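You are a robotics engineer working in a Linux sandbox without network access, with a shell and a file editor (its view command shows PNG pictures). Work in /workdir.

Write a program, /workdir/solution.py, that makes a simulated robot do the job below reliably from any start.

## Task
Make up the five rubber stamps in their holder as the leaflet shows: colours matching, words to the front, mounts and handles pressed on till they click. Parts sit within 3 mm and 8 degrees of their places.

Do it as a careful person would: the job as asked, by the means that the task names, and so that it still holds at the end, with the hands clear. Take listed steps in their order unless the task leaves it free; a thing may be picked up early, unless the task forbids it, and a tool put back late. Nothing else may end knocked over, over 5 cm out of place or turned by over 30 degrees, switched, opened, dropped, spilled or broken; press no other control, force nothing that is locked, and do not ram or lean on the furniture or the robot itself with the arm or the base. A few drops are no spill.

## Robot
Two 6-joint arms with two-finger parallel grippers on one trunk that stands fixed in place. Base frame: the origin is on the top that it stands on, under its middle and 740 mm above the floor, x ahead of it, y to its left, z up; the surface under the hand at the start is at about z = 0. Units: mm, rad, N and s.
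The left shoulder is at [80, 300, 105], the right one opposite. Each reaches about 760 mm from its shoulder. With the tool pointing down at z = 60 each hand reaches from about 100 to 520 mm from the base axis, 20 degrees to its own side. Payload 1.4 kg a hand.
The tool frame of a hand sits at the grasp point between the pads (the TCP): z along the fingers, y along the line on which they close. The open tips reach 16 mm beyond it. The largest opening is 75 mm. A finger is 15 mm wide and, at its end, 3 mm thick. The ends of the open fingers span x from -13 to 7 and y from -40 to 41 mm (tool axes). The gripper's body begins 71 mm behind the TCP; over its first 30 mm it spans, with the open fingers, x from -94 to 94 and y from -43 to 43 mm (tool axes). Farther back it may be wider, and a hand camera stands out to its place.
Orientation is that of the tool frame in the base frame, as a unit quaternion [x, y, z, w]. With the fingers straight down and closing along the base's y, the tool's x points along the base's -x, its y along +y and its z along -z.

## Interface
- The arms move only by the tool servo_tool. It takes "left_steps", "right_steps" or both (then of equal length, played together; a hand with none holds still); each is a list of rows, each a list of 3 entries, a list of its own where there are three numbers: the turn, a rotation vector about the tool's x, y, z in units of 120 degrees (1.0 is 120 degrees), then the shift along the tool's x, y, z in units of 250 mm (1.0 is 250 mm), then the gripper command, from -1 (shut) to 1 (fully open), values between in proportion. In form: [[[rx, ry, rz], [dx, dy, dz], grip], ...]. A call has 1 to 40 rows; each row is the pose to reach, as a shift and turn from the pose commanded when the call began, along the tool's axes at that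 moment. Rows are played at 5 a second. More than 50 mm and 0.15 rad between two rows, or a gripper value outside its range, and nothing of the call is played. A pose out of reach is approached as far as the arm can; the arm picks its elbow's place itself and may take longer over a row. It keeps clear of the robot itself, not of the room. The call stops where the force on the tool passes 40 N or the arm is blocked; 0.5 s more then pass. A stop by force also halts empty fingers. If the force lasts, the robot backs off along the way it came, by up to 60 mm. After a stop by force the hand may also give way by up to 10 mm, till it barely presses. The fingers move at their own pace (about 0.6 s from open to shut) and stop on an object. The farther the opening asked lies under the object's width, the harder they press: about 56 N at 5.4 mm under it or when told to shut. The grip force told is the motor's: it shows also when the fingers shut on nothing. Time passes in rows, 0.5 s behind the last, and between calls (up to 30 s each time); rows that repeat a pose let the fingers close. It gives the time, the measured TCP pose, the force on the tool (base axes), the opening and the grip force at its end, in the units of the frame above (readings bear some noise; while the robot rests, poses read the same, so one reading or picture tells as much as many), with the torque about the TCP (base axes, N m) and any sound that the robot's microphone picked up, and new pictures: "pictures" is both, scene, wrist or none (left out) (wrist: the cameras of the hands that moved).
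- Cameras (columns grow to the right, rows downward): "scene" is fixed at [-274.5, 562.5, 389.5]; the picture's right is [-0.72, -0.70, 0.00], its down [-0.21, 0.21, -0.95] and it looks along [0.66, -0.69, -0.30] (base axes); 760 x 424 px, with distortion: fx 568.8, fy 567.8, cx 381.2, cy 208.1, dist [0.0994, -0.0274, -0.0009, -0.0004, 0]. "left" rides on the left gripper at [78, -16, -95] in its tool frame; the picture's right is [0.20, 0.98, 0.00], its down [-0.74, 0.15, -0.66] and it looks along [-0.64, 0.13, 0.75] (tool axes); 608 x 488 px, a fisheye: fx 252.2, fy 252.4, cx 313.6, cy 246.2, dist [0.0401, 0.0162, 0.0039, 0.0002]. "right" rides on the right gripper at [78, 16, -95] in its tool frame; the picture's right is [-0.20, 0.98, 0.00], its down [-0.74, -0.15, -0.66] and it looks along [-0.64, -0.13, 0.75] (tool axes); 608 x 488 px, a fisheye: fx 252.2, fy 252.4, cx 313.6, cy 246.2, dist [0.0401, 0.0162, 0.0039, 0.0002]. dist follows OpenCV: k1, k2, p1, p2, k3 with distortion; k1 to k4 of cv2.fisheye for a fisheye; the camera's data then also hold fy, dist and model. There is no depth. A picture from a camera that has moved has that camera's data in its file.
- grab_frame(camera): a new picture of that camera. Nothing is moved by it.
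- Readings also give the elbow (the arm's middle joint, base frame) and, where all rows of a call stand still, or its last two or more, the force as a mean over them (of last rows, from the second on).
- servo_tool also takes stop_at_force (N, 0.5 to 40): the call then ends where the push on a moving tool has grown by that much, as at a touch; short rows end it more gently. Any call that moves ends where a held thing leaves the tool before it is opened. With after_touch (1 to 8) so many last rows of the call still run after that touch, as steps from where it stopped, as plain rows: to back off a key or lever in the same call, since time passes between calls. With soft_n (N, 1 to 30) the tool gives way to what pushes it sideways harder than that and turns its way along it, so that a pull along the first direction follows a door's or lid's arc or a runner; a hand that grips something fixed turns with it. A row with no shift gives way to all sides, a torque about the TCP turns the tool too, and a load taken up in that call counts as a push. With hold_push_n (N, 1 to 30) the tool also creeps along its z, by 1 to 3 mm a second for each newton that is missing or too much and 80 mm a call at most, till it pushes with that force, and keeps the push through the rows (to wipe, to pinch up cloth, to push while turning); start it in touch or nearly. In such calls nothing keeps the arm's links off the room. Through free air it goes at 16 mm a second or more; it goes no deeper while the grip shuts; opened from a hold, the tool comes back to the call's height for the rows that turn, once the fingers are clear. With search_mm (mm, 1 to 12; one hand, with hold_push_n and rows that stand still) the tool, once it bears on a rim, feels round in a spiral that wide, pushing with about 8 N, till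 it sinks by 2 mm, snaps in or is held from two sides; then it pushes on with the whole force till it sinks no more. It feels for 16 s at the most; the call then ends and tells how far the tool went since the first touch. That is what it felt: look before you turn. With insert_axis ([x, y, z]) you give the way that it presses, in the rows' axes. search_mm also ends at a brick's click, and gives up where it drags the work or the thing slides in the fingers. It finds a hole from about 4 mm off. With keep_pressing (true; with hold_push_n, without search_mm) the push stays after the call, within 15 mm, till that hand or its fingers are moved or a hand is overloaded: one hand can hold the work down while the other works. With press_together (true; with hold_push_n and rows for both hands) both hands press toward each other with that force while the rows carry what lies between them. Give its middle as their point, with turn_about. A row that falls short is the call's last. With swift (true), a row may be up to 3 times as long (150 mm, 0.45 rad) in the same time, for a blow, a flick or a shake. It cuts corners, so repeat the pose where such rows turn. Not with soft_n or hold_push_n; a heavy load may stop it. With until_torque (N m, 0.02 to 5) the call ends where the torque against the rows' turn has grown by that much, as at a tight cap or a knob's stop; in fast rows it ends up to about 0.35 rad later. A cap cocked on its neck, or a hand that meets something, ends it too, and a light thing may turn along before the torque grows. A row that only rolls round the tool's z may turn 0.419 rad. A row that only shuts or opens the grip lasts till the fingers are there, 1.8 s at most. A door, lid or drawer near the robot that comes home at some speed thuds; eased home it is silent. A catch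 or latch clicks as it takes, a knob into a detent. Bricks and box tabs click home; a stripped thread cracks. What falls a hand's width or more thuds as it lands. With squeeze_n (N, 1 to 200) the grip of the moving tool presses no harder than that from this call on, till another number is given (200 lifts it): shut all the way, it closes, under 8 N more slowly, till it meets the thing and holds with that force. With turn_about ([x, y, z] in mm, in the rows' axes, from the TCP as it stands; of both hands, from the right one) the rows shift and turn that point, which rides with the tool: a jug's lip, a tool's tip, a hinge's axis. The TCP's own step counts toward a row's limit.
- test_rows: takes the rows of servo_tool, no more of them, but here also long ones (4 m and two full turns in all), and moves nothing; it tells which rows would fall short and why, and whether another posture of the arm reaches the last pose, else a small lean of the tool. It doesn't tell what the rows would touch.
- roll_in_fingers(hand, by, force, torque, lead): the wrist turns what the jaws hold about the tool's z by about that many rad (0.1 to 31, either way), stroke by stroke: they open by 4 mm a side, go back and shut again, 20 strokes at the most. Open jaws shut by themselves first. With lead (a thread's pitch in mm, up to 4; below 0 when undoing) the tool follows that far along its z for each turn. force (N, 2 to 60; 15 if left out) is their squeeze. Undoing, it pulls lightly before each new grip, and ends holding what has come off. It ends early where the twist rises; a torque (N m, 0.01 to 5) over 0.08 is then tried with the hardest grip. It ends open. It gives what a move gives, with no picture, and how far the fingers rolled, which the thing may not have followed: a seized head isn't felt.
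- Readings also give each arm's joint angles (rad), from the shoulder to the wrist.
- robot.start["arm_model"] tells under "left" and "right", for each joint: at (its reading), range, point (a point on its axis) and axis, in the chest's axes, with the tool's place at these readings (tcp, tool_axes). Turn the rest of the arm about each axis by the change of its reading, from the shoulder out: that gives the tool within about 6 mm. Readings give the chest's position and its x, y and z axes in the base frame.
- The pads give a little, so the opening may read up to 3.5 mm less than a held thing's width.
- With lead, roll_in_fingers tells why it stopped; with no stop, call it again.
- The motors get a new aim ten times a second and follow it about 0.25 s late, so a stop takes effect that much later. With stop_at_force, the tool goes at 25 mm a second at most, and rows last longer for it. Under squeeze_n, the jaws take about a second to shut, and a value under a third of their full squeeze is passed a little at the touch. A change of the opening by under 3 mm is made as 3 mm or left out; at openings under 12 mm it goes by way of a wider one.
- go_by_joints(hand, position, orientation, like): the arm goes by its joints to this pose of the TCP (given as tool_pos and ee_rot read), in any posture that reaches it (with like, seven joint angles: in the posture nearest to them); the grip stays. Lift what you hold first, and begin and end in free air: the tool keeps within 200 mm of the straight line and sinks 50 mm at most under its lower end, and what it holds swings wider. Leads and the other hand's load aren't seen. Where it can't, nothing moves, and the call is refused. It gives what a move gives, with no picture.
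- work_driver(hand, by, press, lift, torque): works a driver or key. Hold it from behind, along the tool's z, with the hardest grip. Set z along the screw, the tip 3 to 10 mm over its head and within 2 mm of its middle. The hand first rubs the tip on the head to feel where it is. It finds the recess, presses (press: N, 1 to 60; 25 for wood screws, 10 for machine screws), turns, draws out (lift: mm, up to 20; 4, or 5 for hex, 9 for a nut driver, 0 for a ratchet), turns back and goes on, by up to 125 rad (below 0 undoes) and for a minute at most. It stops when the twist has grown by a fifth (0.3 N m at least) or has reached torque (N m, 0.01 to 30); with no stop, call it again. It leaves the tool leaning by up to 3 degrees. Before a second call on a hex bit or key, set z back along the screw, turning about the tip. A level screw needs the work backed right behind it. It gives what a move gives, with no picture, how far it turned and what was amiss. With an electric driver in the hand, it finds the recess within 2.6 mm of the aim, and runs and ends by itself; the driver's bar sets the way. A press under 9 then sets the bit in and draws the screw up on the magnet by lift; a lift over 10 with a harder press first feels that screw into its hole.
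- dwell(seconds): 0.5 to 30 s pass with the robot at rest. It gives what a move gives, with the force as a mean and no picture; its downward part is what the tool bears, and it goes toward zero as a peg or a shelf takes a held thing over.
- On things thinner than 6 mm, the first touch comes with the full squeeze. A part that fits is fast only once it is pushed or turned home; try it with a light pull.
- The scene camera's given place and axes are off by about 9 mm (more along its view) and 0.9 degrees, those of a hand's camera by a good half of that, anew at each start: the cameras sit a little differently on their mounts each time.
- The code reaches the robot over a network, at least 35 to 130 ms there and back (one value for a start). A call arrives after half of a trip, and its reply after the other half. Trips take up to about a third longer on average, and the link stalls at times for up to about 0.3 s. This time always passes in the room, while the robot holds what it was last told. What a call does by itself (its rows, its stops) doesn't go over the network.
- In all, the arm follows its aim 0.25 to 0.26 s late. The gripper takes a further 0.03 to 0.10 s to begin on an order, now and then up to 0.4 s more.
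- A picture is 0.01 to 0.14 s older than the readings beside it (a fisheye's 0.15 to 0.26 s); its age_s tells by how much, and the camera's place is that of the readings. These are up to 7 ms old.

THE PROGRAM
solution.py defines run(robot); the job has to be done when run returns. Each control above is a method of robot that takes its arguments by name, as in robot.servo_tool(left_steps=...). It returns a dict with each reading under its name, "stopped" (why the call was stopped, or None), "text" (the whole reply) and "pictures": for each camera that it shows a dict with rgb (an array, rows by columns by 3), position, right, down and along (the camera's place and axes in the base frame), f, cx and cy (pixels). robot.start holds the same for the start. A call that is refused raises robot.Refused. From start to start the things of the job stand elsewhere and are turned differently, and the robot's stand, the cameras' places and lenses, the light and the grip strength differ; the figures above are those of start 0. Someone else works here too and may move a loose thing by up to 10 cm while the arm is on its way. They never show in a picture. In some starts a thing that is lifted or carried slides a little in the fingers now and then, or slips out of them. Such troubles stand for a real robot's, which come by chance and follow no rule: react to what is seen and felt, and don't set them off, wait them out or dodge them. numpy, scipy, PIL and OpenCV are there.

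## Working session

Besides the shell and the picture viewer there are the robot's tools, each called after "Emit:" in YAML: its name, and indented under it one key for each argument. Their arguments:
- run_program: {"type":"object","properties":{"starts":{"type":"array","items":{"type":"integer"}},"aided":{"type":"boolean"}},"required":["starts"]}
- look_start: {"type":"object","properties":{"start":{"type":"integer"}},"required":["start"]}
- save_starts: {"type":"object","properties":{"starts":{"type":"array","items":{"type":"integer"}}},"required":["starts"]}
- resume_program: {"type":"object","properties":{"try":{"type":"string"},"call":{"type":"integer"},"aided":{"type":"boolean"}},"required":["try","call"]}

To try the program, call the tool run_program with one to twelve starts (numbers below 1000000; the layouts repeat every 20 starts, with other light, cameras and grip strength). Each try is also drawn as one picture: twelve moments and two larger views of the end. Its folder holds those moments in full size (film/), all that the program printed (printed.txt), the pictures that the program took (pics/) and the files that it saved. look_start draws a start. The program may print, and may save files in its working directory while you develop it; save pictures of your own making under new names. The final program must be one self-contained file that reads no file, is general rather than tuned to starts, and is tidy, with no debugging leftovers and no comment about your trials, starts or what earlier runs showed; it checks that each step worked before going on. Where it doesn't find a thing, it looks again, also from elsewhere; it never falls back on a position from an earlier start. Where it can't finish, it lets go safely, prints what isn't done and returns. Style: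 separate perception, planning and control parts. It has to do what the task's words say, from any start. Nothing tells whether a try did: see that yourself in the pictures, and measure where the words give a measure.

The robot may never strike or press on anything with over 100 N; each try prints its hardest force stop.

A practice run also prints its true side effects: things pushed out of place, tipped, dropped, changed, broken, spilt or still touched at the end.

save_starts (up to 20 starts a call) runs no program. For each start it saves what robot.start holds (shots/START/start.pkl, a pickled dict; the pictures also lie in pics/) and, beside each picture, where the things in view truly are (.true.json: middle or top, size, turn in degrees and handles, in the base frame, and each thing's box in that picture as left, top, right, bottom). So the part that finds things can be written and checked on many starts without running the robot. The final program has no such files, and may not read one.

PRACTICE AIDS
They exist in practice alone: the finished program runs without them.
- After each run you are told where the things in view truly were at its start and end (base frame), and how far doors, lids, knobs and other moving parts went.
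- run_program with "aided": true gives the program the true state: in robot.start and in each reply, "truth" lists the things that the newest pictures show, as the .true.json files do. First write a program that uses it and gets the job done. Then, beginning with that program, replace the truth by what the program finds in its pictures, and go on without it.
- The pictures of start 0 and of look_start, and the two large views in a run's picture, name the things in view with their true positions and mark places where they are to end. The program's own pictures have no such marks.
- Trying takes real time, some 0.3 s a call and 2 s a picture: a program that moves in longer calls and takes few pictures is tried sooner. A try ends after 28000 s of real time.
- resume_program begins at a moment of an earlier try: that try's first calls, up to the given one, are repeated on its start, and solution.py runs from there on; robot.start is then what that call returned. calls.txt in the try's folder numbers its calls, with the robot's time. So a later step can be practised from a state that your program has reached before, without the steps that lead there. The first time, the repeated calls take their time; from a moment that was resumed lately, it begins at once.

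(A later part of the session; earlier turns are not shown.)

```bash
cd /workdir; cat src/a_geometry.py src/b_shapes.py src/c_kinematics.py
```

```text
"""Make up five rubber stamps in their holder: all dies, then all mounts, then all handles.

Perception  fits models of the things to the wrist pictures; one Kalman filter keeps the poses
            of the things together with the errors of both arms and their cameras.
Planning    chooses grasps, places to set a part down on the way, and clear paths.
Control     moves the arms, picks parts up, seats them and checks every step.

Lengths are in mm, angles in rad, forces in N. A pose is a 4 x 4 matrix, a twist is a shift
followed by a rotation vector. The x axis of a part runs along its word, its front is -y.
"""
from collections import namedtuple
from functools import lru_cache

import cv2
import numpy as np
from scipy.spatial.transform import Rotation

# ======================================================================================
# Geometry
# ======================================================================================

DEG = np.pi / 180
X, Y, Z = np.eye(3)
inv = np.linalg.inv
norm = np.linalg.norm


def unit(vectors):
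    return vectors / (norm(vectors, axis=-1, keepdims=True) + 1e-12)


def skew(v):
    return np.array([[0, -v[2], v[1]], [v[2], 0, -v[0]], [-v[1], v[0], 0]])


def make_pose(rotation=np.eye(3), position=(0, 0, 0)):
    shape = np.broadcast_shapes(np.shape(rotation)[:-2], np.shape(position)[:-1])
    pose = np.zeros(shape + (4, 4))
    pose[..., :3, :3], pose[..., :3, 3], pose[..., 3, 3] = rotation, position, 1
    return pose


def shift(x=0.0, y=0.0, z=0.0):
    return make_pose(position=np.stack(np.broadcast_arrays(x, y, z), -1))


def turn(axis, angle):
    k, angle = skew(axis), np.asarray(angle, float)[..., None, None]
    return make_pose(np.eye(3) + np.sin(angle) * k + (1 - np.cos(angle)) * (k @ k))


def from_twist(twist):
    twist = np.asarray(twist, float)
    return make_pose(Rotation.from_rotvec(twist[..., 3:]).as_matrix(), twist[..., :3])


def to_twist(pose):
    return np.concatenate([pose[..., :3, 3], Rotation.from_matrix(pose[..., :3, :3]).as_rotvec()], -1)


def adjoint(pose):
    """The matrix that takes twists from the pose's own axes to those of its parent."""
    rotation = pose[:3, :3]
    return np.block([[rotation, skew(pose[:3, 3]) @ rotation], [np.zeros((3, 3)), rotation]])


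def transform(pose, points):
    points = np.asarray(points, float)
    if pose.ndim == 2:
        return points @ pose[:3, :3].T + pose[:3, 3]
    return points @ np.swapaxes(pose[..., :3, :3], -1, -2) + pose[..., None, :3, 3]


def moved(pose, offset):
    """The pose shifted along its parent's axes."""
    return make_pose(position=offset) @ pose


def heading(pose):
    return np.arctan2(pose[..., 1, 0], pose[..., 0, 0])


def wrap(angle):
    return (angle + np.pi) % (2 * np.pi) - np.pi


def spread(shifts, degrees):
    """Covariance of a twist from its standard deviations."""
    return np.diag(np.r_[np.broadcast_to(shifts, 3), np.broadcast_to(degrees, 3) * DEG] ** 2)


def in_own_axes(pose, covariance):
    """A twist covariance given along the parent's axes, restated along the pose's own."""
    change = np.kron(np.eye(2), pose[:3, :3].T)
    return change @ covariance @ change.T


class Boxes:
    """Oriented boxes that hide things from a camera and stand in the way of an arm."""

    def __init__(self, boxes):
        self.inverse = inv(np.reshape([pose for pose, _ in boxes], (-1, 4, 4)))
        self.half = np.reshape([half for _, half in boxes], (-1, 1, 3))

    def distance(self, points):
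        """Signed distance of each point to the nearest box."""
        excess = np.abs(transform(self.inverse, points.reshape(-1, 3))) - self.half
        signed = norm(np.maximum(excess, 0), axis=-1) + np.minimum(excess.max(-1), 0)
        return signed.min(0, initial=1e3).reshape(points.shape[:-1])

    def hide(self, eye, points):
        """Whether a box lies between the eye and each point."""
        start = transform(self.inverse, eye[None])
        step = transform(self.inverse, points + unit(eye - points) * 1.5) - start + 1e-9
        one, other = (-self.half - start) / step, (self.half - start) / step
        enter = np.maximum(np.minimum(one, other).max(-1), 0)
        leave = np.minimum(np.maximum(one, other).min(-1), 1)
        return (enter < leave).any(0)


# ======================================================================================
# Models of the things
# ======================================================================================

COLOURS = ('blue', 'red', 'green', 'yellow', 'white')
FOOTPRINT = dict(zip(COLOURS, ((56, 26), (50, 32), (44, 26), (40, 36), (34, 30))))
POCKET_X = dict(zip(COLOURS, (-126.8, -52.4, 16.0, 79.4, 137.8)))
POCKET_PLAY, POCKET_DEPTH = 0.7, 5.0
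HOLDER_SIZE = (335.0, 70.0, 21.0)
RACK_SIZE, RACK_PITCH = (300.0, 50.0, 16.0), 62.0
DIE_HEIGHT, DIE_PEG = 10.0, 6.0
MOUNT_HEIGHT = 18.0
HANDLE_PEG = 10.0
HANDLE_PROFILE = np.array([(0, 3.6), (9.99, 3.6), (10, 8), (14, 8), (18, 5.5), (30, 6.3), (42, 13.3), (51, 13.3),
                           (55, 11), (57.6, 6), (58, 0)])
FINGER_OUTLINE = np.array([(-53.5, 2.4, -40), (-7.25, 0, 13.4), (6.3, 0, 15.4), (7.3, 2.6, 15.1),
                           (7.25, 7.5, -12.2), (7.25, 21.5, -46)])
LEAFLET_SIZE, LEAFLET_DEPTH = (420.0, 300.0), 193.0
LEAFLET_SHEET = turn(X, 62 * DEG)
# The dark bars of its print: both ends and the half thickness.
LEAFLET_BARS = ((-190, 199, -78, 185, 9), (-58, 197, 56, 181, 14), (76, 195, 192, 180, 16), (-196, 53, -78, 40, 10),
                (-58, 72, 56, 60, 12), (76, 65, 195, 65, 12), (-192, 285, 132, 285, 6), (74, 131, 194, 131, 6))

# Colours against the table's, as logarithms: a line in the plane of red / green and blue / green
# that runs from glaring to matt, the width of that line, and the range of brightness.
Material = namedtuple('Material', 'start end width brightness')
PALETTE = {
    'table': Material((0.0, 0.0), (0.01, -0.01), 0.028, (-0.6, 0.2)),
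    'blue': Material((-0.16, 0.40), (-0.62, 0.86), 0.08, (-1.2, 0.3)),
    'red': Material((0.28, 0.08), (1.35, 0.0), 0.10, (-1.5, 0.3)),
    'green': Material((-0.22, -0.08), (-1.05, -0.40), 0.08, (-1.2, 0.3)),
    'yellow': Material((0.06, -0.36), (0.16, -1.50), 0.055, (-1.0, 0.4)),
    'white': Material((-0.04, 0.07), (-0.085, 0.16), 0.028, (-0.2, 0.8)),
    'wood': Material((0.085, -0.11), (0.17, -0.27), 0.032, (-0.7, 0.15)),
    'brown': Material((0.07, -0.03), (0.21, -0.24), 0.042, (-1.4, -0.3)),
    'slate': Material((-0.10, 0.19), (-0.135, 0.26), 0.028, (-0.4, 0.5)),
    'pocket': Material((-0.10, 0.19), (-0.135, 0.26), 0.028, (-0.9, -0.15)),
    'dark': Material((-0.06, 0.12), (0.10, 0.0), 0.07, (-2.5, -0.7)),
}
MATERIALS = tuple(PALETTE)

Edges = namedtuple('Edges', 'point along inward tag')
Patches = namedtuple('Patches', 'point area material')


class Shape:
    """A rigid thing: edges of its plain faces, coloured patches of its surface, and boxes round it."""

    def __init__(self, spacing):
        self.spacing = spacing
        self.edges, self.patches, self.boxes = [], [], []

    def add_box(self, size, centre):
        self.boxes.append((shift(*centre), np.array(size) / 2))

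    def add_edge(self, start, end, normal, inward, tag=''):
        """A border of a face whose colour is plain from there as far as `inward` reaches."""
        start, end = np.array(start, float), np.array(end, float)
        start, end = start + unit(end - start) * 0.8, end - unit(end - start) * 0.8
        count = max(1, round(norm(end - start) / self.spacing))
        along = (end - start) / count / 2
        self.edges += [np.r_[start + (2 * i + 1) * along, along, inward, normal, TAG(tag)] for i in range(count)]

    def add_circle(self, centre, radius, normal, plain, tag=''):
        for angle in np.arange(0, 360, 30) * DEG:
            outward = np.array([np.cos(angle), np.sin(angle), 0])
            self.edges.append(np.r_[centre + radius * outward, np.cross(Z, outward) * radius / 5,
                                    plain * outward, normal, TAG(tag)])

    def add_face(self, centre, right, up, material, plain=(0, 0, 0, 0), tag=''):
        """A rectangle seen from outside; `plain` is for its left, right, lower and upper edge."""
        centre, right, up = (np.array(v, float) for v in (centre, right, up))
        normal = unit(np.cross(right, up))
        for k, (depth, out, along) in enumerate(zip(plain, (-right, right, -up, up), (up, up, right, right))):
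            if depth:
                self.add_edge(centre + out - along, centre + out + along, normal, -unit(out) * depth, tag + ' ' + 'lrdu'[k])
        if material:
            counts = [max(1, round(1.6 * norm(v) / self.spacing)) for v in (right, up)]
            area = 4 * norm(right) * norm(up) / np.prod(counts)
            self.patches += [np.r_[centre + ((2 * i + 1) / counts[0] - 1) * right + ((2 * j + 1) / counts[1] - 1) * up,
                                   normal * area, MATERIALS.index(material)]
                             for i in range(counts[0]) for j in range(counts[1])]

    def add_walls(self, half_x, half_y, low, high, material, plain=(0, 0, 0, 0), sides=(-Y, X, Y, -X), tag=''):
        half = np.array([half_x, half_y, 0])
        for out in sides:
            self.add_face(out * half + Z * (low + high) / 2, np.cross(Z, out) * half, Z * (high - low) / 2,
                          material, plain, tag + ('x' if out[0] else 'y'))

    def finish(self):
        self.edges, patches = np.reshape(self.edges, (-1, 13)), np.reshape(self.patches, (-1, 7))
        self.patches = Patches(patches[:, :3], patches[:, 3:6], patches[:, 6].astype(int))
        return self

    def outline(self, eye):
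        """The edges of the faces that are turned to the eye."""
        edges = self.edges[(unit(eye - self.edges[:, :3]) * self.edges[:, 9:12]).sum(1) > 0.12]
        return Edges(edges[:, :3], edges[:, 3:6], edges[:, 6:9], edges[:, 12])

    def surface(self, eye):
        """The patches that are turned to the eye."""
        return select(self.patches, ((eye - self.patches.point) * self.patches.area).sum(1) > 0)


class HandleShape(Shape):
    """The turned handle, from the tip of its peg along z."""

    def __init__(self, colour):
        super().__init__(3.5)
        self.add_box((24, 24, 24), (0, 0, 46))
        self.add_box((14, 14, 24), (0, 0, 22))
        self.add_box((6, 6, 10), (0, 0, 5))
        rings = []
        for k, ((z0, r0), (z1, r1)) in enumerate(zip(HANDLE_PROFILE, HANDLE_PROFILE[1:])):
            length = np.hypot(z1 - z0, r1 - r0)
            count = max(1, round(length / self.spacing))
            rings += [(z0 + (z1 - z0) * s, r0 + (r1 - r0) * s, (r0 - r1) / length, (z1 - z0) / length, length / count, TAG('flank %d' % k))
                      for s in (np.arange(count) + 0.5) / count]
        self.rings = np.array(rings)
        for z, radius, normal_z, normal_r, width, _ in rings:
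            for angle in np.arange(0, 360, 36) * DEG + z:
                out = np.array([np.cos(angle), np.sin(angle), 0])
                self.patches.append(np.r_[out * radius + Z * z, (out * normal_r + Z * normal_z) * width * radius * 36 * DEG,
                                          MATERIALS.index(colour if z >= HANDLE_PEG - 0.1 else 'wood')])
        self.finish()

    @staticmethod
    def in_sight(eye, points):
        way = points[:, None] + unit(eye - points)[:, None] * np.arange(1.5, 50, 2.5)[:, None]
        radius = np.interp(way[..., 2], *HANDLE_PROFILE.T, left=0, right=0)
        return (norm(way[..., :2], axis=-1) > radius - 0.15).all(1)

    def outline(self, eye):
        """The silhouette: it runs along the flanks and round the corners of the profile."""
        distance, bearing = norm(eye[:2]) + 1e-6, np.arctan2(eye[1], eye[0])
        found = []
        for z, radius, normal_z, normal_r, width, tag in self.rings:
            cosine = (radius + normal_z / (normal_r + 1e-9) * (z - eye[2])) / distance
            for angle in bearing + np.arccos(cosine) * np.array([-1, 1]) if abs(cosine) < 1 else ():
                out = np.array([np.cos(angle), np.sin(angle), 0])
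                found.append(np.r_[out * radius + Z * z, (Z * normal_r - out * normal_z) * width / 2,
                                   -(out * normal_r + Z * normal_z) * 3, tag])
        steps = np.diff(HANDLE_PROFILE, axis=0)
        slopes = np.arctan2(-steps[:, 1], steps[:, 0])
        for k, ((z, radius), below, above) in enumerate(zip(HANDLE_PROFILE, np.r_[-np.pi / 2, slopes], slopes)):
            angles = bearing + np.linspace(0, 2 * np.pi, int(radius) * 2 + 2, endpoint=False)
            out = np.c_[np.cos(angles), np.sin(angles), 0 * angles]
            points = out * radius + Z * z
            sight = unit(eye - points)
            facing = [(sight * (out * np.cos(s) + Z * np.sin(s))).sum(1) > 0 for s in (below, above)]
            along = np.cross(Z, out)
            inward = unit(np.cross(along, sight))
            inward *= -np.sign(inward @ Z * np.sin((below + above) / 2)
                               + (inward * out).sum(1) * np.cos((below + above) / 2))[:, None]
            found += list(np.c_[points, along * 1.2, inward * 3, 0 * angles + TAG('ring %d' % k)][(facing[0] != facing[1]) & (above > below)])
        found = np.reshape(found, (-1, 10))
        found = found[self.in_sight(eye, found[:, :3])]
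        return Edges(found[:, :3], found[:, 3:6], found[:, 6:9], found[:, 9])

    def surface(self, eye):
        patches = super().surface(eye)
        return select(patches, self.in_sight(eye, patches.point))


def select(record, keep):
    return type(record)(*(field[keep] for field in record))


def die_shape(colour):
    x, y = np.array(FOOTPRINT[colour]) / 2
    shape = Shape(4.0)
    shape.add_box((2 * x, 2 * y, DIE_HEIGHT), (0, 0, DIE_HEIGHT / 2))
    shape.add_box((7, 7, DIE_PEG), (0, 0, DIE_HEIGHT + DIE_PEG / 2))
    shape.add_face((0, y / 2 - 2, DIE_HEIGHT), X * x, Y * (y / 2 + 2), colour, (5, 5, 0, 4), 'top')
    shape.add_face((0, -y / 2 - 2, DIE_HEIGHT), X * x, Y * (y / 2 - 2), colour, (1.5, 1.5, 1.5, 0), 'word')
    shape.add_walls(x, y, 5, DIE_HEIGHT, colour, (4, 4, 2.5, 2.5), tag='plate')
    shape.add_walls(x, y, 0, 5, 'dark', (0, 0, 1, 0), tag='foam')
    shape.add_face((0, 0, 0), X * x, -Y * y, 'red', (2, 2, 2, 2), 'under')
    return shape.finish()


def mount_shape(colour):
    x, y = np.array(FOOTPRINT[colour]) / 2
    height, label = MOUNT_HEIGHT, -4.5
    shape = Shape(4.0)
    shape.add_box((2 * x, 2 * y, height), (0, 0, height / 2))
    shape.add_face((0, (y + label) / 2, height), X * x, Y * (y - label) / 2, 'wood', (5, 5, 0, 4), 'top')
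    for sign in (-1, 1):
        shape.add_edge((sign * 5, label, height), (sign * (x - 1), label, height), Z, Y * 4, 'label border')
    shape.add_face((0, (1 - y + label) / 2, height), X * (x - 1), Y * (y - 1 + label) / 2, colour, (1.2, 1.2, 1, 0), 'toplabel')
    shape.add_face((0, -y, height / 2), X * (x - 1), Z * (height / 2 - 1), colour, (1.2, 1.2, 1.5, 1.5), 'frontlabel')
    shape.add_walls(x, y, 0, height, 'wood', (5, 5, 5, 5), (X, Y, -X), 'wall')
    shape.add_face((0, 0, 0), X * x, -Y * y, 'wood', (5, 5, 5, 5), 'under')
    shape.add_circle(Z * height, 4.0, Z, -3, 'hole')
    shape.add_circle(Z * 0, 4.0, -Z, -3, 'lower hole')
    return shape.finish()


def holder_shape():
    x, y, height = HOLDER_SIZE[0] / 2, HOLDER_SIZE[1] / 2, HOLDER_SIZE[2]
    floor = height - POCKET_DEPTH
    shape = Shape(8.0)
    shape.add_box((2 * x, 2 * y, floor), (0, 0, floor / 2))
    shape.add_face((0, 0, height), X * x, Y * y, None, (5, 5, 7, 7), 'top')
    shape.add_walls(x, y, 0, height, 'slate', (6, 6, 4, 0), tag='wall')
    bars = [-x]
    for colour in COLOURS:
        middle, (a, b) = POCKET_X[colour], np.array(FOOTPRINT[colour]) / 2 + POCKET_PLAY
        bars += [middle - a, middle + a]
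        shape.add_face((middle, 0, floor), X * a, Y * b, 'pocket')
        for sign in (-1, 1):
            shape.add_edge((middle + sign * a, -b, height), (middle + sign * a, b, height), Z, X * sign * 5, 'pocket x')
            shape.add_edge((middle - a, sign * b, height), (middle + a, sign * b, height), Z, Y * sign * 7, 'pocket y')
            shape.add_face((middle, sign * (y + b) / 2, height), X * a, Y * (y - b) / 2, 'slate')
            shape.add_box((2 * a, y - b, POCKET_DEPTH), (middle, sign * (y + b) / 2, (floor + height) / 2))
    for left, right in np.reshape(bars + [x], (-1, 2)):
        shape.add_face(((left + right) / 2, 0, height), X * (right - left) / 2, Y * y, 'slate')
        shape.add_box((right - left, 2 * y, POCKET_DEPTH), ((left + right) / 2, 0, (floor + height) / 2))
    return shape.finish()


def rack_shape():
    x, y, height = RACK_SIZE[0] / 2, RACK_SIZE[1] / 2, RACK_SIZE[2]
    shape = Shape(8.0)
    shape.add_box(RACK_SIZE, (0, 0, height / 2))
    shape.add_face((0, 0, height), X * x, Y * y, 'brown', (8, 8, 8, 8), 'top')
    shape.add_walls(x, y, 0, height, 'brown', (6, 6, 6, 0), tag='wall')
    return shape.finish()


def leaflet_shape():
    """The stand, from the middle of the lower edge of its sheet; the room ends behind it."""
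    width, length = LEAFLET_SIZE
    up = LEAFLET_SHEET[:3, 1] * length
    shape = Shape(15.0)
    shape.add_face(up / 2, X * width / 2, up / 2, None, (5, 5, 4, 5), 'sheet')
    shape.boxes.append((LEAFLET_SHEET @ shift(0, length / 2, -10), np.array([width / 2, length / 2, 10])))
    shape.add_box((width, LEAFLET_DEPTH, 4), (0, LEAFLET_DEPTH / 2, 2))
    shape.add_box((width, LEAFLET_DEPTH - up[1], up[2]), (0, (LEAFLET_DEPTH + up[1]) / 2, up[2] / 2))
    shape.add_box((3000, 100, 1500), (0, LEAFLET_DEPTH + 50, 0))
    return shape.finish()


@lru_cache(maxsize=8)
def finger_shape(opening):
    """The outline of both fingers in the tool's frame, as the wrist camera sees it."""
    shape = Shape(4.0)
    towards_camera = unit(X - Z)
    for sign in (-1, 1):
        corners = (FINGER_OUTLINE + Y * opening / 2) * (1, sign, 1)
        for k, (start, end, inward) in enumerate(zip(corners, corners[1:], (X * 5, -Z * 4, -Z * 4, -Y * sign * 2.5, -Y * sign * 4))):
            shape.add_edge(start, end, towards_camera, inward, 'finger %d' % k)
    return shape.finish()


def centre_of(shape):
    return shape.patches.point.mean(0)


def resting_poses(kind, colour):
    """How a thing can lie on a level surface with its middle over the origin; the usual way first."""
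    if kind == 'handle':
        return [shift(0, 0, 11.4) @ turn(Y, 80.6 * DEG) @ shift(z=-29)]
    if kind not in ('die', 'mount'):
        return [np.eye(4)]
    x, y = np.array(FOOTPRINT[colour]) / 2
    z = (DIE_HEIGHT if kind == 'die' else MOUNT_HEIGHT) / 2
    ways = [(X, 0, z), (X, 90, y), (X, -90, y), (Y, 90, x), (Y, -90, x)]
    if kind == 'mount':
        ways.append((X, 180, z))
    else:
        slope = np.arctan2(DIE_PEG, y - 3.5)
        ways += [(X, 180 + sign * slope / DEG, y * np.sin(slope) + z * np.cos(slope)) for sign in (-1, 1)]
    return [shift(z=height) @ turn(axis, angle * DEG) @ shift(z=-z) for axis, angle, height in ways]


# ======================================================================================
# Kinematics
# ======================================================================================

SIDES = ('left', 'right')
ARM_BASE = {'left': np.array([60.0, 300, 105]), 'right': np.array([60.0, -300, 105])}
JOINT_AXES = (Z, Y, Y, Y, -X, -Z)
JOINT_ZEROS = np.array([0, 0, 90, 90, 90, 0]) * DEG
LINKS = np.array([(0, 0, 0), (20, 0, 0), (0, 0, 264), (245, 0, 60), (0, 0, -74), (0, 0, 0)], float)
JOINT_LOW = np.array([-2.58, -1.535, 0.035, -1.535, 0.035, -2.059])
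JOINT_HIGH = np.array([2.58, 2.059, 3.054, 1.535, 3.106, 2.059])
LINK_MASSES = ((1.4, (0, 0, 132)), (1.0, (120, 0, 50)), (0.45, (10, 0, -50)), (0.4, (0, 0, -10)), (0.7, (-10, 0, -70)))
DOWN = turn(Y, np.pi)
FLANGE_TO_TOOL = shift(-44, 0, -166.3) @ DOWN
MAX_OPENING = 75.0


def link_frames(side, joints):
    """The frame behind each joint, then that of the tool."""
    frames, frame = [], shift(*ARM_BASE[side])
    for i, (link, axis) in enumerate(zip(LINKS, JOINT_AXES)):
        frame = frame @ shift(*link) @ turn(axis, joints[..., i] - JOINT_ZEROS[i])
        frames.append(frame)
    return frames + [frame @ FLANGE_TO_TOOL]


def forward(side, joints):
    return link_frames(side, joints)[-1]


def inverse(side, pose):
    """Joint angles for tool poses, elbow up; NaN where the arm is too short."""
    flange = pose @ inv(FLANGE_TO_TOOL)
    x, y, z = np.moveaxis(flange[..., :3, 3] - ARM_BASE[side], -1, 0)
    bearing = np.arctan2(y, x)
    wrist = turn(Z, -bearing) @ flange
    pitch = np.arctan2(wrist[..., 0, 2], wrist[..., 2, 2])
    sideways = -np.arcsin(np.clip(wrist[..., 1, 2], -1, 1))
    roll = np.arctan2(wrist[..., 1, 0], wrist[..., 1, 1])
    out = np.hypot(x, y) - LINKS[1, 0] - LINKS[4, 2] * np.sin(pitch)
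    up = z - LINKS[4, 2] * np.cos(pitch)
    upper, fore, span = norm(LINKS[2]), norm(LINKS[3]), np.hypot(out, up)
    with np.errstate(invalid='ignore'):
        rise = np.arctan2(up, out) + np.arccos((upper ** 2 + span ** 2 - fore ** 2) / (2 * upper * span))
    shoulder = np.pi / 2 - rise
    forearm = np.arctan2(LINKS[3, 2], LINKS[3, 0]) - np.arctan2(up - upper * np.sin(rise), out - upper * np.cos(rise))
    return np.stack([bearing, shoulder, forearm - shoulder, pitch - forearm, -sideways, -roll], -1) + JOINT_ZEROS


def joint_room(joints):
    """How far the joints are from their nearest limit, counting a stretched elbow as one."""
    room = np.minimum(joints - JOINT_LOW, JOINT_HIGH - joints).min(-1)
    return np.nan_to_num(np.minimum(room, joints[..., 2] - 0.33), nan=-1.0)


def gravity_torques(side, joints):
    """Rough load on each joint in N m, for the sag of the arm."""
    frames = link_frames(side, joints)
    torques = np.zeros(joints.shape)
    for i in range(1, 6):
        axis = frames[i][..., :3, :3] @ JOINT_AXES[i]
        for frame, (mass, centre) in list(zip(frames[1:], LINK_MASSES))[i - 1:]:
            lever = frame[..., :3, :3] @ centre + frame[..., :3, 3] - frames[i][..., :3, 3]
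            torques[..., i] += (np.cross(lever, -Z * mass * 0.00981) * axis).sum(-1)
    return torques


def camera_mount(side):
    """Nominal pose of a wrist camera in the tool's frame."""
    axes = np.array([(-0.2026, -0.7387, -0.6429), (0.9793, -0.1528, -0.133), (0, -0.6565, 0.7543)])
    mount = make_pose(Rotation.from_matrix(axes).as_matrix(), (78, 16.2, -95))
    return mount if side == 'right' else np.diag([1, -1, 1, 1]) @ mount @ np.diag([-1, 1, 1, 1])
```

```bash
cd /workdir; cat src/d_world.py src/e_vision.py
```

```text
# ======================================================================================
# Perception: the filter over arms, cameras and things
# ======================================================================================

ON_TABLE = spread((30, 30, 0.1), (0.1, 0.1, 15))
MODEL_ERROR = spread(0.15, 0.1)


class Frame(namedtuple('Frame', 'pose jacobian')):
    """A pose, and how it moves along its own axes with each number of the filter's state."""

    def then(self, step):
        return Frame(self.pose @ step, adjoint(inv(step)) @ self.jacobian)

    def seen_from(self, other):
        pose = inv(other.pose) @ self.pose
        return Frame(pose, self.jacobian - adjoint(inv(pose)) @ other.jacobian)


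class Thing:
    """A thing in the room. Its parent is None for the table, the side of a hand, or another thing."""

    def __init__(self, kind, colour, shape):
        self.kind, self.colour, self.shape = kind, colour, shape
        self.name = f'{colour} {kind}' if colour else kind
        self.parent, self.anchor, self.sure = None, None, False

    @property
    def known(self):
        return self.anchor is not None


class World:
    """Extended Kalman filter over the errors of the arms and cameras and the poses of the things."""

    ARM_ERRORS = {
        'base': spread(8, 0.3),
        'joints': np.diag(np.array([1.2, 1.5, 1.5, 2.5, 2.5, 2.5]) * DEG) ** 2,
        'sag': np.diag(np.array([0, 0.1, 0.15, 0.4, 0.4, 0.4]) * DEG) ** 2,
        'play': np.diag(np.array([0.14, 0.08, 0.08, 0.12, 0.12, 0.12]) * DEG) ** 2,
        'tool': spread((0.5, 0.5, 1.5), 0.1),
        'camera': spread((3, 3, 6), 0.4),
    }
    TOOL_OFFSET = shift(z=-3.0)

    def __init__(self, things):
        self.things = things
        keys = [(side, name) for side in SIDES for name in self.ARM_ERRORS] + things
        self.block = {key: slice(6 * i, 6 * i + 6) for i, key in enumerate(keys)}
        self.state = np.zeros(6 * len(keys))
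        self.covariance = np.zeros((len(self.state),) * 2)
        self.joints = {}
        for side in SIDES:
            for name, covariance in self.ARM_ERRORS.items():
                self.loosen((side, name), covariance)

    def error(self, key):
        return self.state[self.block[key]]

    def loosen(self, key, covariance):
        self.covariance[self.block[key], self.block[key]] += covariance

    def set_joints(self, side, joints):
        """Take new readings. The farther an arm has moved, the less is known of its play."""
        travel = np.abs(joints - self.joints.get(side, joints)).max()
        kept, block = np.exp(-travel / 0.06), self.block[side, 'play']
        self.state[block] *= kept
        self.covariance[block] *= kept
        self.covariance[:, block] *= kept
        self.loosen((side, 'play'), self.ARM_ERRORS['play'] * (1 - kept ** 2))
        self.loosen((side, 'joints'), self.ARM_ERRORS['play'] * 0.05 * min(travel, 1))
        self.joints[side] = joints

    # ---- frames ----

    def varied(self, frame, key):
        frame = frame.then(from_twist(self.error(key)))
        frame.jacobian[:, self.block[key]] += np.eye(6)
        return frame

    def true_joints(self, side, joints):
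        return (joints + self.error((side, 'joints')) + self.error((side, 'play'))
                + self.error((side, 'sag')) * gravity_torques(side, joints))

    def base_error(self, side):
        return shift(*ARM_BASE[side]) @ from_twist(self.error((side, 'base'))) @ shift(*-ARM_BASE[side])

    def frame(self, of):
        """The frame of the table (None), of a hand (its side) or of a thing."""
        origin = Frame(np.eye(4), np.zeros((6, len(self.state))))
        if of is None:
            return origin
        if of not in SIDES:
            return self.varied(self.frame(of.parent).then(of.anchor), of)
        frame = self.varied(origin.then(shift(*ARM_BASE[of])), (of, 'base'))
        angles, torques = self.true_joints(of, self.joints[of]) - JOINT_ZEROS, gravity_torques(of, self.joints[of])
        for i, (link, axis) in enumerate(zip(LINKS, JOINT_AXES)):
            frame = frame.then(shift(*link) @ turn(axis, angles[i]))
            for name, gain in (('joints', 1), ('play', 1), ('sag', torques[i])):
                frame.jacobian[3:, self.block[of, name].start + i] += axis * gain
        return self.varied(frame.then(FLANGE_TO_TOOL @ self.TOOL_OFFSET), (of, 'tool'))

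    def camera_frame(self, side):
        return self.varied(self.frame(side).then(camera_mount(side)), (side, 'camera'))

    def pose(self, of):
        return self.frame(of).pose

    def local_pose(self, thing):
        """The pose of a thing in its parent's frame."""
        return thing.anchor @ from_twist(self.error(thing))

    def mount(self, side):
        return camera_mount(side) @ from_twist(self.error((side, 'camera')))

    def uncertainty(self, frame):
        return frame.jacobian @ self.covariance @ frame.jacobian.T

    def true_frames(self, side, joints):
        """Where the links and the tool truly are at these readings."""
        frames = [self.base_error(side) @ frame for frame in link_frames(side, self.true_joints(side, joints))]
        return frames[:-1] + [frames[-1] @ self.TOOL_OFFSET @ from_twist(self.error((side, 'tool')))]

    def joints_for(self, side, pose):
        """The readings at which the tool truly has this pose."""
        tool = self.TOOL_OFFSET @ from_twist(self.error((side, 'tool')))
        true = inverse(side, inv(self.base_error(side)) @ pose @ inv(tool))
        return true - (self.true_joints(side, true) - true)

    def boxes(self, leave_out=()):
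        poses = {thing: self.pose(thing) for thing in self.things if thing.known and thing not in leave_out}
        return [(pose @ box, half) for thing, pose in poses.items() for box, half in thing.shape.boxes]

    # ---- changes ----

    def put(self, thing, parent, pose, covariance):
        """Start afresh on a thing; pose and covariance are in the parent's axes."""
        block = self.block[thing]
        thing.parent, thing.anchor = parent, pose
        self.state[block] = self.covariance[block] = self.covariance[:, block] = 0
        self.loosen(thing, in_own_axes(pose, covariance))

    def hand_over(self, thing, parent):
        """Leave a thing where it is, but let it ride with another parent from now on."""
        relative, block = self.frame(thing).seen_from(self.frame(parent)), self.block[thing]
        thing.parent, thing.anchor = parent, relative.pose
        self.state[block] = 0
        self.covariance[block] = relative.jacobian @ self.covariance
        self.covariance[:, block] = self.covariance @ relative.jacobian.T

    def unsettle(self, thing, covariance):
        """Allow that a thing has moved by so much along its parent's axes."""
        self.loosen(thing, in_own_axes(self.local_pose(thing), covariance))

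    def correct(self, predict, pose, rows, values, limit=np.inf):
        """Take in that `rows` times the twist from `pose` to the frame `predict()` equals `values`.

        Nothing changes if that is more surprising than `limit`; returns whether it was taken in.
        """
        before = self.state.copy()
        noise = np.eye(len(rows)) + rows @ MODEL_ERROR @ rows.T
        for _ in range(3):
            frame = predict()
            jacobian = rows @ frame.jacobian
            innovation = values - rows @ to_twist(inv(pose) @ frame.pose) + jacobian @ (self.state - before)
            weight = inv(jacobian @ self.covariance @ jacobian.T + noise)
            gain = self.covariance @ jacobian.T @ weight
            self.state = before + gain @ innovation
        self.surprise = innovation @ weight @ innovation
        if self.surprise > limit:
            self.state = before
            return False
        self.covariance -= gain @ (jacobian @ self.covariance)
        self.covariance = (self.covariance + self.covariance.T) / 2
        return True


# ======================================================================================
# Perception: fitting a shape to a picture
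# ======================================================================================

COLOUR_AXES = np.array([(1, -1, 0), (0, -1, 1), (1 / 3, 1 / 3, 1 / 3)], np.float32).T
COLOUR_LOW, COLOUR_STEP = np.array([-1.1, -1.4, -1.6]), np.array([0.016, 0.02, 0.15])
COLOUR_CELLS = np.array([145, 120, 18])
WORK_CENTRE = np.array([320.0, -150, 0])

Fit = namedtuple('Fit', 'pose rows values matched seen detail')


class Picture:
    """A fisheye picture from a wrist camera."""

    def __init__(self, data):
        self.focal, self.centre = np.array([data['f'], data['fy']]), np.array([data['cx'], data['cy']])
        self.distortion = np.r_[np.array(data['dist'])[::-1], 1]
        axes = np.array([data['right'], data['down'], data['along']]).T
        self.read_pose = make_pose(Rotation.from_matrix(axes).as_matrix(), data['position'])
        self.rgb = cv2.GaussianBlur(data['rgb'].astype(np.float32), (0, 0), 0.6)
        rows, columns = np.indices(self.rgb.shape[:2])
        self.rays = self.ray(np.dstack([columns, rows]))
        self.lens = (np.hypot(columns - self.centre[0], rows - self.centre[1]) < 293) & (rows > 2) & (rows < 370)
        self.usable = self.lens.astype(np.float32)
        self.fits = {}

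    def project(self, points):
        x, y, z = np.moveaxis(points, -1, 0)
        radius = np.sqrt(x * x + y * y) + 1e-9
        angle = np.arctan2(radius, z)
        scale = angle * np.polyval(self.distortion, angle * angle) / radius
        return np.stack([x * scale * self.focal[0] + self.centre[0], y * scale * self.focal[1] + self.centre[1]], -1)

    def ray(self, pixels):
        plane = (pixels - self.centre) / self.focal
        angles = np.linspace(0, 1.6, 400)
        angle = np.interp(norm(plane, axis=-1), angles * np.polyval(self.distortion, angles ** 2), angles)
        return np.concatenate([unit(plane) * np.sin(angle)[..., None], np.cos(angle)[..., None]], -1)

    def mask_fingers(self, mount, opening):
        """Mark what the fingers cover as not usable."""
        covered = np.zeros(self.lens.shape, np.uint8)
        root = [(7.25, 0, -46), (-53.5, 20, -46)]
        pieces = (np.r_[FINGER_OUTLINE[:5], [(-22, 7.5, -12)]],
                  np.r_[FINGER_OUTLINE[[0, 4, 5]], root, [(7.25, 0, -12)]],
                  np.r_[FINGER_OUTLINE[[0, 5]], root, [(7.25, 27, -60), (7.25, 22, -75), (-70, 0, -75), (7.25, 0, -75)]])
        for sign in (-1, 1):
            for piece in pieces:
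                corners = transform(inv(mount), (piece + Y * opening / 2) * (1, sign, 1))
                share = np.linspace(0, 1, 6)[:, None, None, None]
                pixels = self.project(corners[:, None] * share + corners * (1 - share)).reshape(-1, 2)
                cv2.fillConvexPoly(covered, cv2.convexHull(np.round(pixels).astype(np.int32)), 1)
        covered = cv2.dilate(covered, np.ones((5, 5), np.uint8))
        self.usable = (self.lens & (covered == 0)).astype(np.float32)

    def relate_to_table(self, camera, boxes):
        """Express every pixel's colour against that of the bare table round it, whatever the light."""
        size = self.rgb.shape[1::-1]
        colour = np.log(self.rgb + 6) @ COLOUR_AXES
        coarse = cv2.resize(colour, None, fx=1 / 8, fy=1 / 8, interpolation=cv2.INTER_AREA)
        eye, rays = camera[:3, 3], self.rays[4::8, 4::8] @ camera[:3, :3].T
        spots = eye + rays * (eye[2] / np.maximum(-rays[..., 2:], 1e-3))
        bare = cv2.erode(self.usable, np.ones((9, 9)))[4::8, 4::8] > 0
        bare &= (norm(spots - WORK_CENTRE, axis=-1) < 800) & ~boxes.hide(eye, spots.reshape(-1, 3)).reshape(bare.shape)
        likely = bare * np.exp(-(norm(spots - WORK_CENTRE, axis=-1) / 500) ** 4) / (1 + np.exp((coarse[..., 1] + 0.1) / 0.04))
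        table = np.array([np.quantile(channel.ravel(), 0.5, weights=likely.ravel() + 1e-9, method='inverted_cdf')
                          for channel in np.moveaxis(coarse, -1, 0)])
        for tolerance, width in (((0.06, 0.12, 0.8), 5.0), ((0.04, 0.07, 0.35), 2.5)):
            weight = (bare * np.exp(-0.5 * (((coarse - table) / tolerance) ** 2).sum(-1)))[..., None]
            total = cv2.GaussianBlur(np.dstack([(coarse - table) * weight, weight]), (0, 0), width)
            table = table + total[..., :3] / (total[..., 3:] + 0.02)
        self.colour = (colour - cv2.resize(table, size, interpolation=cv2.INTER_LINEAR)).astype(np.float32)
        self.unclaimed = self.usable.copy()

    def claim(self, shape, pose):
        """Keep the pixels that a known thing accounts for out of the search for others."""
        pixels = self.project(transform(pose, shape.patches.point))
        inside = np.zeros(self.lens.shape, np.uint8)
        for part in np.array_split(pixels[np.argsort(shape.patches.point[:, 0])], 1 + int(np.ptp(shape.patches.point[:, 0]) / 90)):
            cv2.fillConvexPoly(inside, cv2.convexHull(np.round(part).astype(np.int32)), 1)
        rows, columns = np.nonzero(cv2.dilate(inside, np.ones((9, 9), np.uint8)))
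        own = evidence(self.colour[rows, columns][:, None], np.unique(shape.patches.material)).max(1) > -0.6
        self.unclaimed[rows[own], columns[own]] = 0

    @lru_cache(maxsize=4)
    def softened(self, width):
        return np.log(cv2.GaussianBlur(self.rgb, (0, 0), width) + 10)


def sample(image, pixels, interpolation=cv2.INTER_LINEAR):
    """Values of an image at pixels of any array shape; zero outside."""
    count = pixels.size // 2
    sheet = np.zeros((count // 256 + 1, 256, 2), np.float32)
    sheet.reshape(-1, 2)[:count] = pixels.reshape(-1, 2)
    values = cv2.remap(image, sheet, None, interpolation).reshape((-1,) + image.shape[2:])
    return values[:count].reshape(pixels.shape[:-1] + image.shape[2:])


@lru_cache(maxsize=1)
def evidence_table():
    grid = COLOUR_LOW + COLOUR_STEP * np.moveaxis(np.indices(COLOUR_CELLS, np.float32), 0, -1)
    likeness = []
    for start, end, width, (darkest, brightest) in PALETTE.values():
        offset, line = grid[..., :2] - start, np.subtract(end, start)
        share = np.clip(offset @ line / (line @ line), 0, 1)
        misfit = (norm(offset - share[..., None] * line, axis=-1) / width) ** 2
        misfit += ((grid[..., 2] - np.clip(grid[..., 2], darkest, brightest)) / 0.2) ** 2
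        likeness.append((1 + misfit / 4) ** -3)
    likeness = np.stack(likeness, -1)
    return (2 * likeness / np.maximum(likeness.max(-1, keepdims=True), 0.1) - 1).astype(np.float32)


def evidence(colours, materials):
    """From 1, where no material suits a colour better than this one, down to -1."""
    cells = np.clip((colours - COLOUR_LOW) / COLOUR_STEP + 0.5, 0, COLOUR_CELLS - 1).astype(int)
    return evidence_table()[cells[..., 0], cells[..., 1], cells[..., 2], materials]


def colour_score(picture, patches, poses, mask):
    """For each pose in the camera's frame, how well the picture has the patches' colours: -1 to 1."""
    points = transform(poses, patches.point)
    area = np.maximum(-(points * (patches.area @ np.swapaxes(poses[:, :3, :3], 1, 2))).sum(-1), 0)
    pixels = picture.project(points)
    agreement = evidence(sample(picture.colour, pixels), patches.material) * sample(mask, pixels)
    return (area * agreement).sum(1) / (area.sum(1) + 1e-9)


def visible_edges(picture, shape, pose, blockers):
    """The edges in sight, with their pixels, half spans, outward normals and plain widths."""
    edges = shape.outline(inv(pose)[:3, 3])
    points = transform(pose, edges.point)
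    pixels = picture.project(points)
    span = picture.project(transform(pose, edges.point + edges.along)) - pixels
    normal = unit(span[:, ::-1] * (1, -1))
    inward = picture.project(transform(pose, edges.point + edges.inward)) - pixels
    plain = (inward * normal).sum(1)
    normal *= -np.sign(plain)[:, None]
    around = pixels[:, None] + np.stack([span, -span, 2 * normal, -2 * normal], 1)
    keep = (np.abs(plain) > 1.0) & (norm(span, axis=1) > 0.4) & (sample(picture.usable, around) > 0.9).all(1)
    keep &= ~blockers.hide(np.zeros(3), points) & ~blockers.hide(np.zeros(3), transform(pose, edges.point + edges.inward))
    return select(edges, keep), pixels[keep], span[keep], normal[keep], np.abs(plain[keep])


def find_steps(picture, pixels, span, normal, plain, reach):
    """How far out along its normal each edge's colour ends, and with what contrast."""
    along = pixels[:, None] + span[:, None] * np.linspace(-0.8, 0.8, 5)[:, None]
    offsets = np.arange(-reach - 2, reach + 2.1, 0.5)
    profile = sample(picture.rgb, along[:, :, None] + normal[:, None, None] * offsets[:, None], cv2.INTER_CUBIC).mean(1)
    depth = np.minimum(plain[:, None], reach + 1.5) * (1.0, 0.8)
    inner = sample(picture.rgb, along[:, :, None] - normal[:, None, None] * depth[:, None, :, None])
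    inner = np.median(inner.reshape(len(pixels), -1, 3), axis=1)
    change = norm(profile - inner[:, None], axis=2) / (norm(profile, axis=2).mean(1, keepdims=True) + 15)
    slope = change[:, 2:] - change[:, :-2]
    first = np.clip(1 - change[:, :-6] / (change[:, 6:] + 1e-6), 0, 1)
    rank = np.sqrt(np.maximum(slope[:, 2:-2], 0)) * first * np.exp(-0.5 * (offsets[3:-3] / reach) ** 2)
    rank *= (slope[:, 2:-2] >= slope[:, 1:-3]) & (slope[:, 2:-2] >= slope[:, 3:-1])
    index, best = np.arange(len(pixels)), rank.argmax(1) + 2
    left, peak, right = (slope[index, best + k] for k in (-1, 0, 1))
    fraction = np.clip(0.5 * (left - right) / np.minimum(left - 2 * peak + right, -1e-6), -0.5, 0.5)
    return offsets[best + 1] + 0.5 * fraction, np.where(rank.max(1) > 0, peak, 0)


def fit_edges(picture, shape, pose, prior, blockers, reaches=(5, 3, 2, 2)):
    """Refine the pose of a shape in the camera's frame; `prior` is a pose with its covariance."""
    nudges = from_twist(np.eye(6) * 1e-4)
    stiffness = inv(prior[1] + spread(0.01, 0.01))
    for reach in reaches:
        edges, pixels, span, normal, plain = visible_edges(picture, shape, pose, blockers)
        if len(pixels) < 6:
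            return None
        offset, contrast = find_steps(picture, pixels, span, normal, plain, reach)
        jacobian = ((picture.project(transform(pose @ nudges, edges.point)) - pixels) * normal).sum(-1).T / 1e-4
        precision = (contrast > 0.012) / (0.4 ** 2 + (0.02 / (contrast + 1e-6)) ** 2)
        pull, step = to_twist(inv(pose) @ prior[0]), np.zeros(6)
        for scale in (reach / 2, reach / 3, reach / 4, reach / 4):
            weight = precision / (1 + ((offset - jacobian @ step) / scale) ** 2) ** 2
            information = jacobian.T @ (jacobian * weight[:, None])
            step = np.linalg.solve(information + stiffness, jacobian.T @ (weight * offset) + stiffness @ pull)
        pose = pose @ from_twist(step)
    residual = offset - jacobian @ step
    basis, rows = np.linalg.qr(jacobian * np.sqrt(weight)[:, None])
    matched = int(((np.abs(residual) < 0.9) & (contrast > 0.02)).sum())
    return Fit(pose, rows, basis.T @ (np.sqrt(weight) * residual), matched, len(pixels),
               (edges, pixels, normal, offset, residual, contrast))


def search_pose(picture, shape, pose, covariance, blockers, mask, samples=250):
    """The likeliest pose within a spread, by colours and edges, through ever narrower sampling."""
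    random = np.random.default_rng(0)
    centre, stiffness = pose, inv(covariance + spread(0.01, 0.01))
    for width in (3.0, 2.0, 2.0, 1.2):
        twists = random.multivariate_normal(np.zeros(6), covariance, samples, method='eigh')
        twists[0] = 0
        poses = pose @ from_twist(twists)
        away = to_twist(inv(centre) @ poses)
        score = -0.002 * ((away @ stiffness) * away).sum(1)
        patches = shape.surface(inv(pose)[:3, 3])
        patches = select(patches, ~blockers.hide(np.zeros(3), transform(pose, patches.point)))
        if len(patches.point):
            score += colour_score(picture, select(patches, slice(None, None, 1 + len(patches.point) // 150)), poses, mask)
        edges, _, _, normal, _ = visible_edges(picture, shape, pose, blockers)
        if len(normal):
            pixels = picture.project(transform(poses, edges.point))
            outer, inner = (sample(picture.softened(width), pixels + normal * width * sign) for sign in (1.2, -1.2))
            contrast = norm(outer - inner, axis=-1)
            score += (contrast / (contrast + 0.15) * sample(picture.usable, pixels)).mean(1)
        best = twists[np.argsort(-score)[:max(12, samples // 25)]]
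        pose = pose @ from_twist(best[:4].mean(0))
        covariance = np.cov(best.T) + 0.08 * covariance
    return pose


def word_side(picture, thing, pose):
    """Above zero if the lettering on a die's or mount's top lies at its front, below if at its back."""
    x, y = np.array(FOOTPRINT[thing.colour]) / 2
    grid = np.dstack(np.meshgrid(np.arange(3 - x, x - 3, 0.5), np.linspace(6.5, y - 3, 5), DIE_HEIGHT if thing.kind == 'die' else MOUNT_HEIGHT))
    busy = []
    for sign in (-1, 1):
        pixels = picture.project(transform(pose, grid * (1, sign, 1)))
        shade, clear = sample(picture.colour, pixels)[..., 2], sample(picture.usable, pixels) > 0.9
        clear = clear[:, 4:] & clear[:, :-4] & (np.abs(grid[:, 2:-2, 0]) > 5)
        busy.append(np.quantile(np.abs(shade[:, 4:] - shade[:, :-4])[clear], 0.6) + 0.01 if clear.mean() > 0.2 else None)
    return 0.0 if None in busy else float(np.log(busy[0] / busy[1]))


def leaflet_score(picture, poses, per_bar):
    """How clearly the bars of the print stand out from the paper above and below them."""
    share = np.linspace(0, 1, per_bar + 2)[1:-1] if per_bar < 5 else np.linspace(0, 1, per_bar)
    points = np.array([[(x0 + (x1 - x0) * s, y0 + (y1 - y0) * s + side * (half + 9), 0) for side in (0, -1, 1)]
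                       for x0, y0, x1, y1, half in LEAFLET_BARS for s in share])
    pixels = picture.project(transform(poses @ LEAFLET_SHEET, points.reshape(-1, 3)))
    shade = sample(picture.softened(2.0).mean(-1), pixels).reshape(len(poses), -1, 3)
    clear = sample(picture.usable, pixels).reshape(len(poses), -1, 3).min(-1)
    ridge = np.minimum(shade[..., 1], shade[..., 2]) - shade[..., 0] - 0.5 * np.abs(shade[..., 1] - shade[..., 2])
    return (np.clip(ridge / 0.25, -0.5, 1) * clear).mean(1)
```

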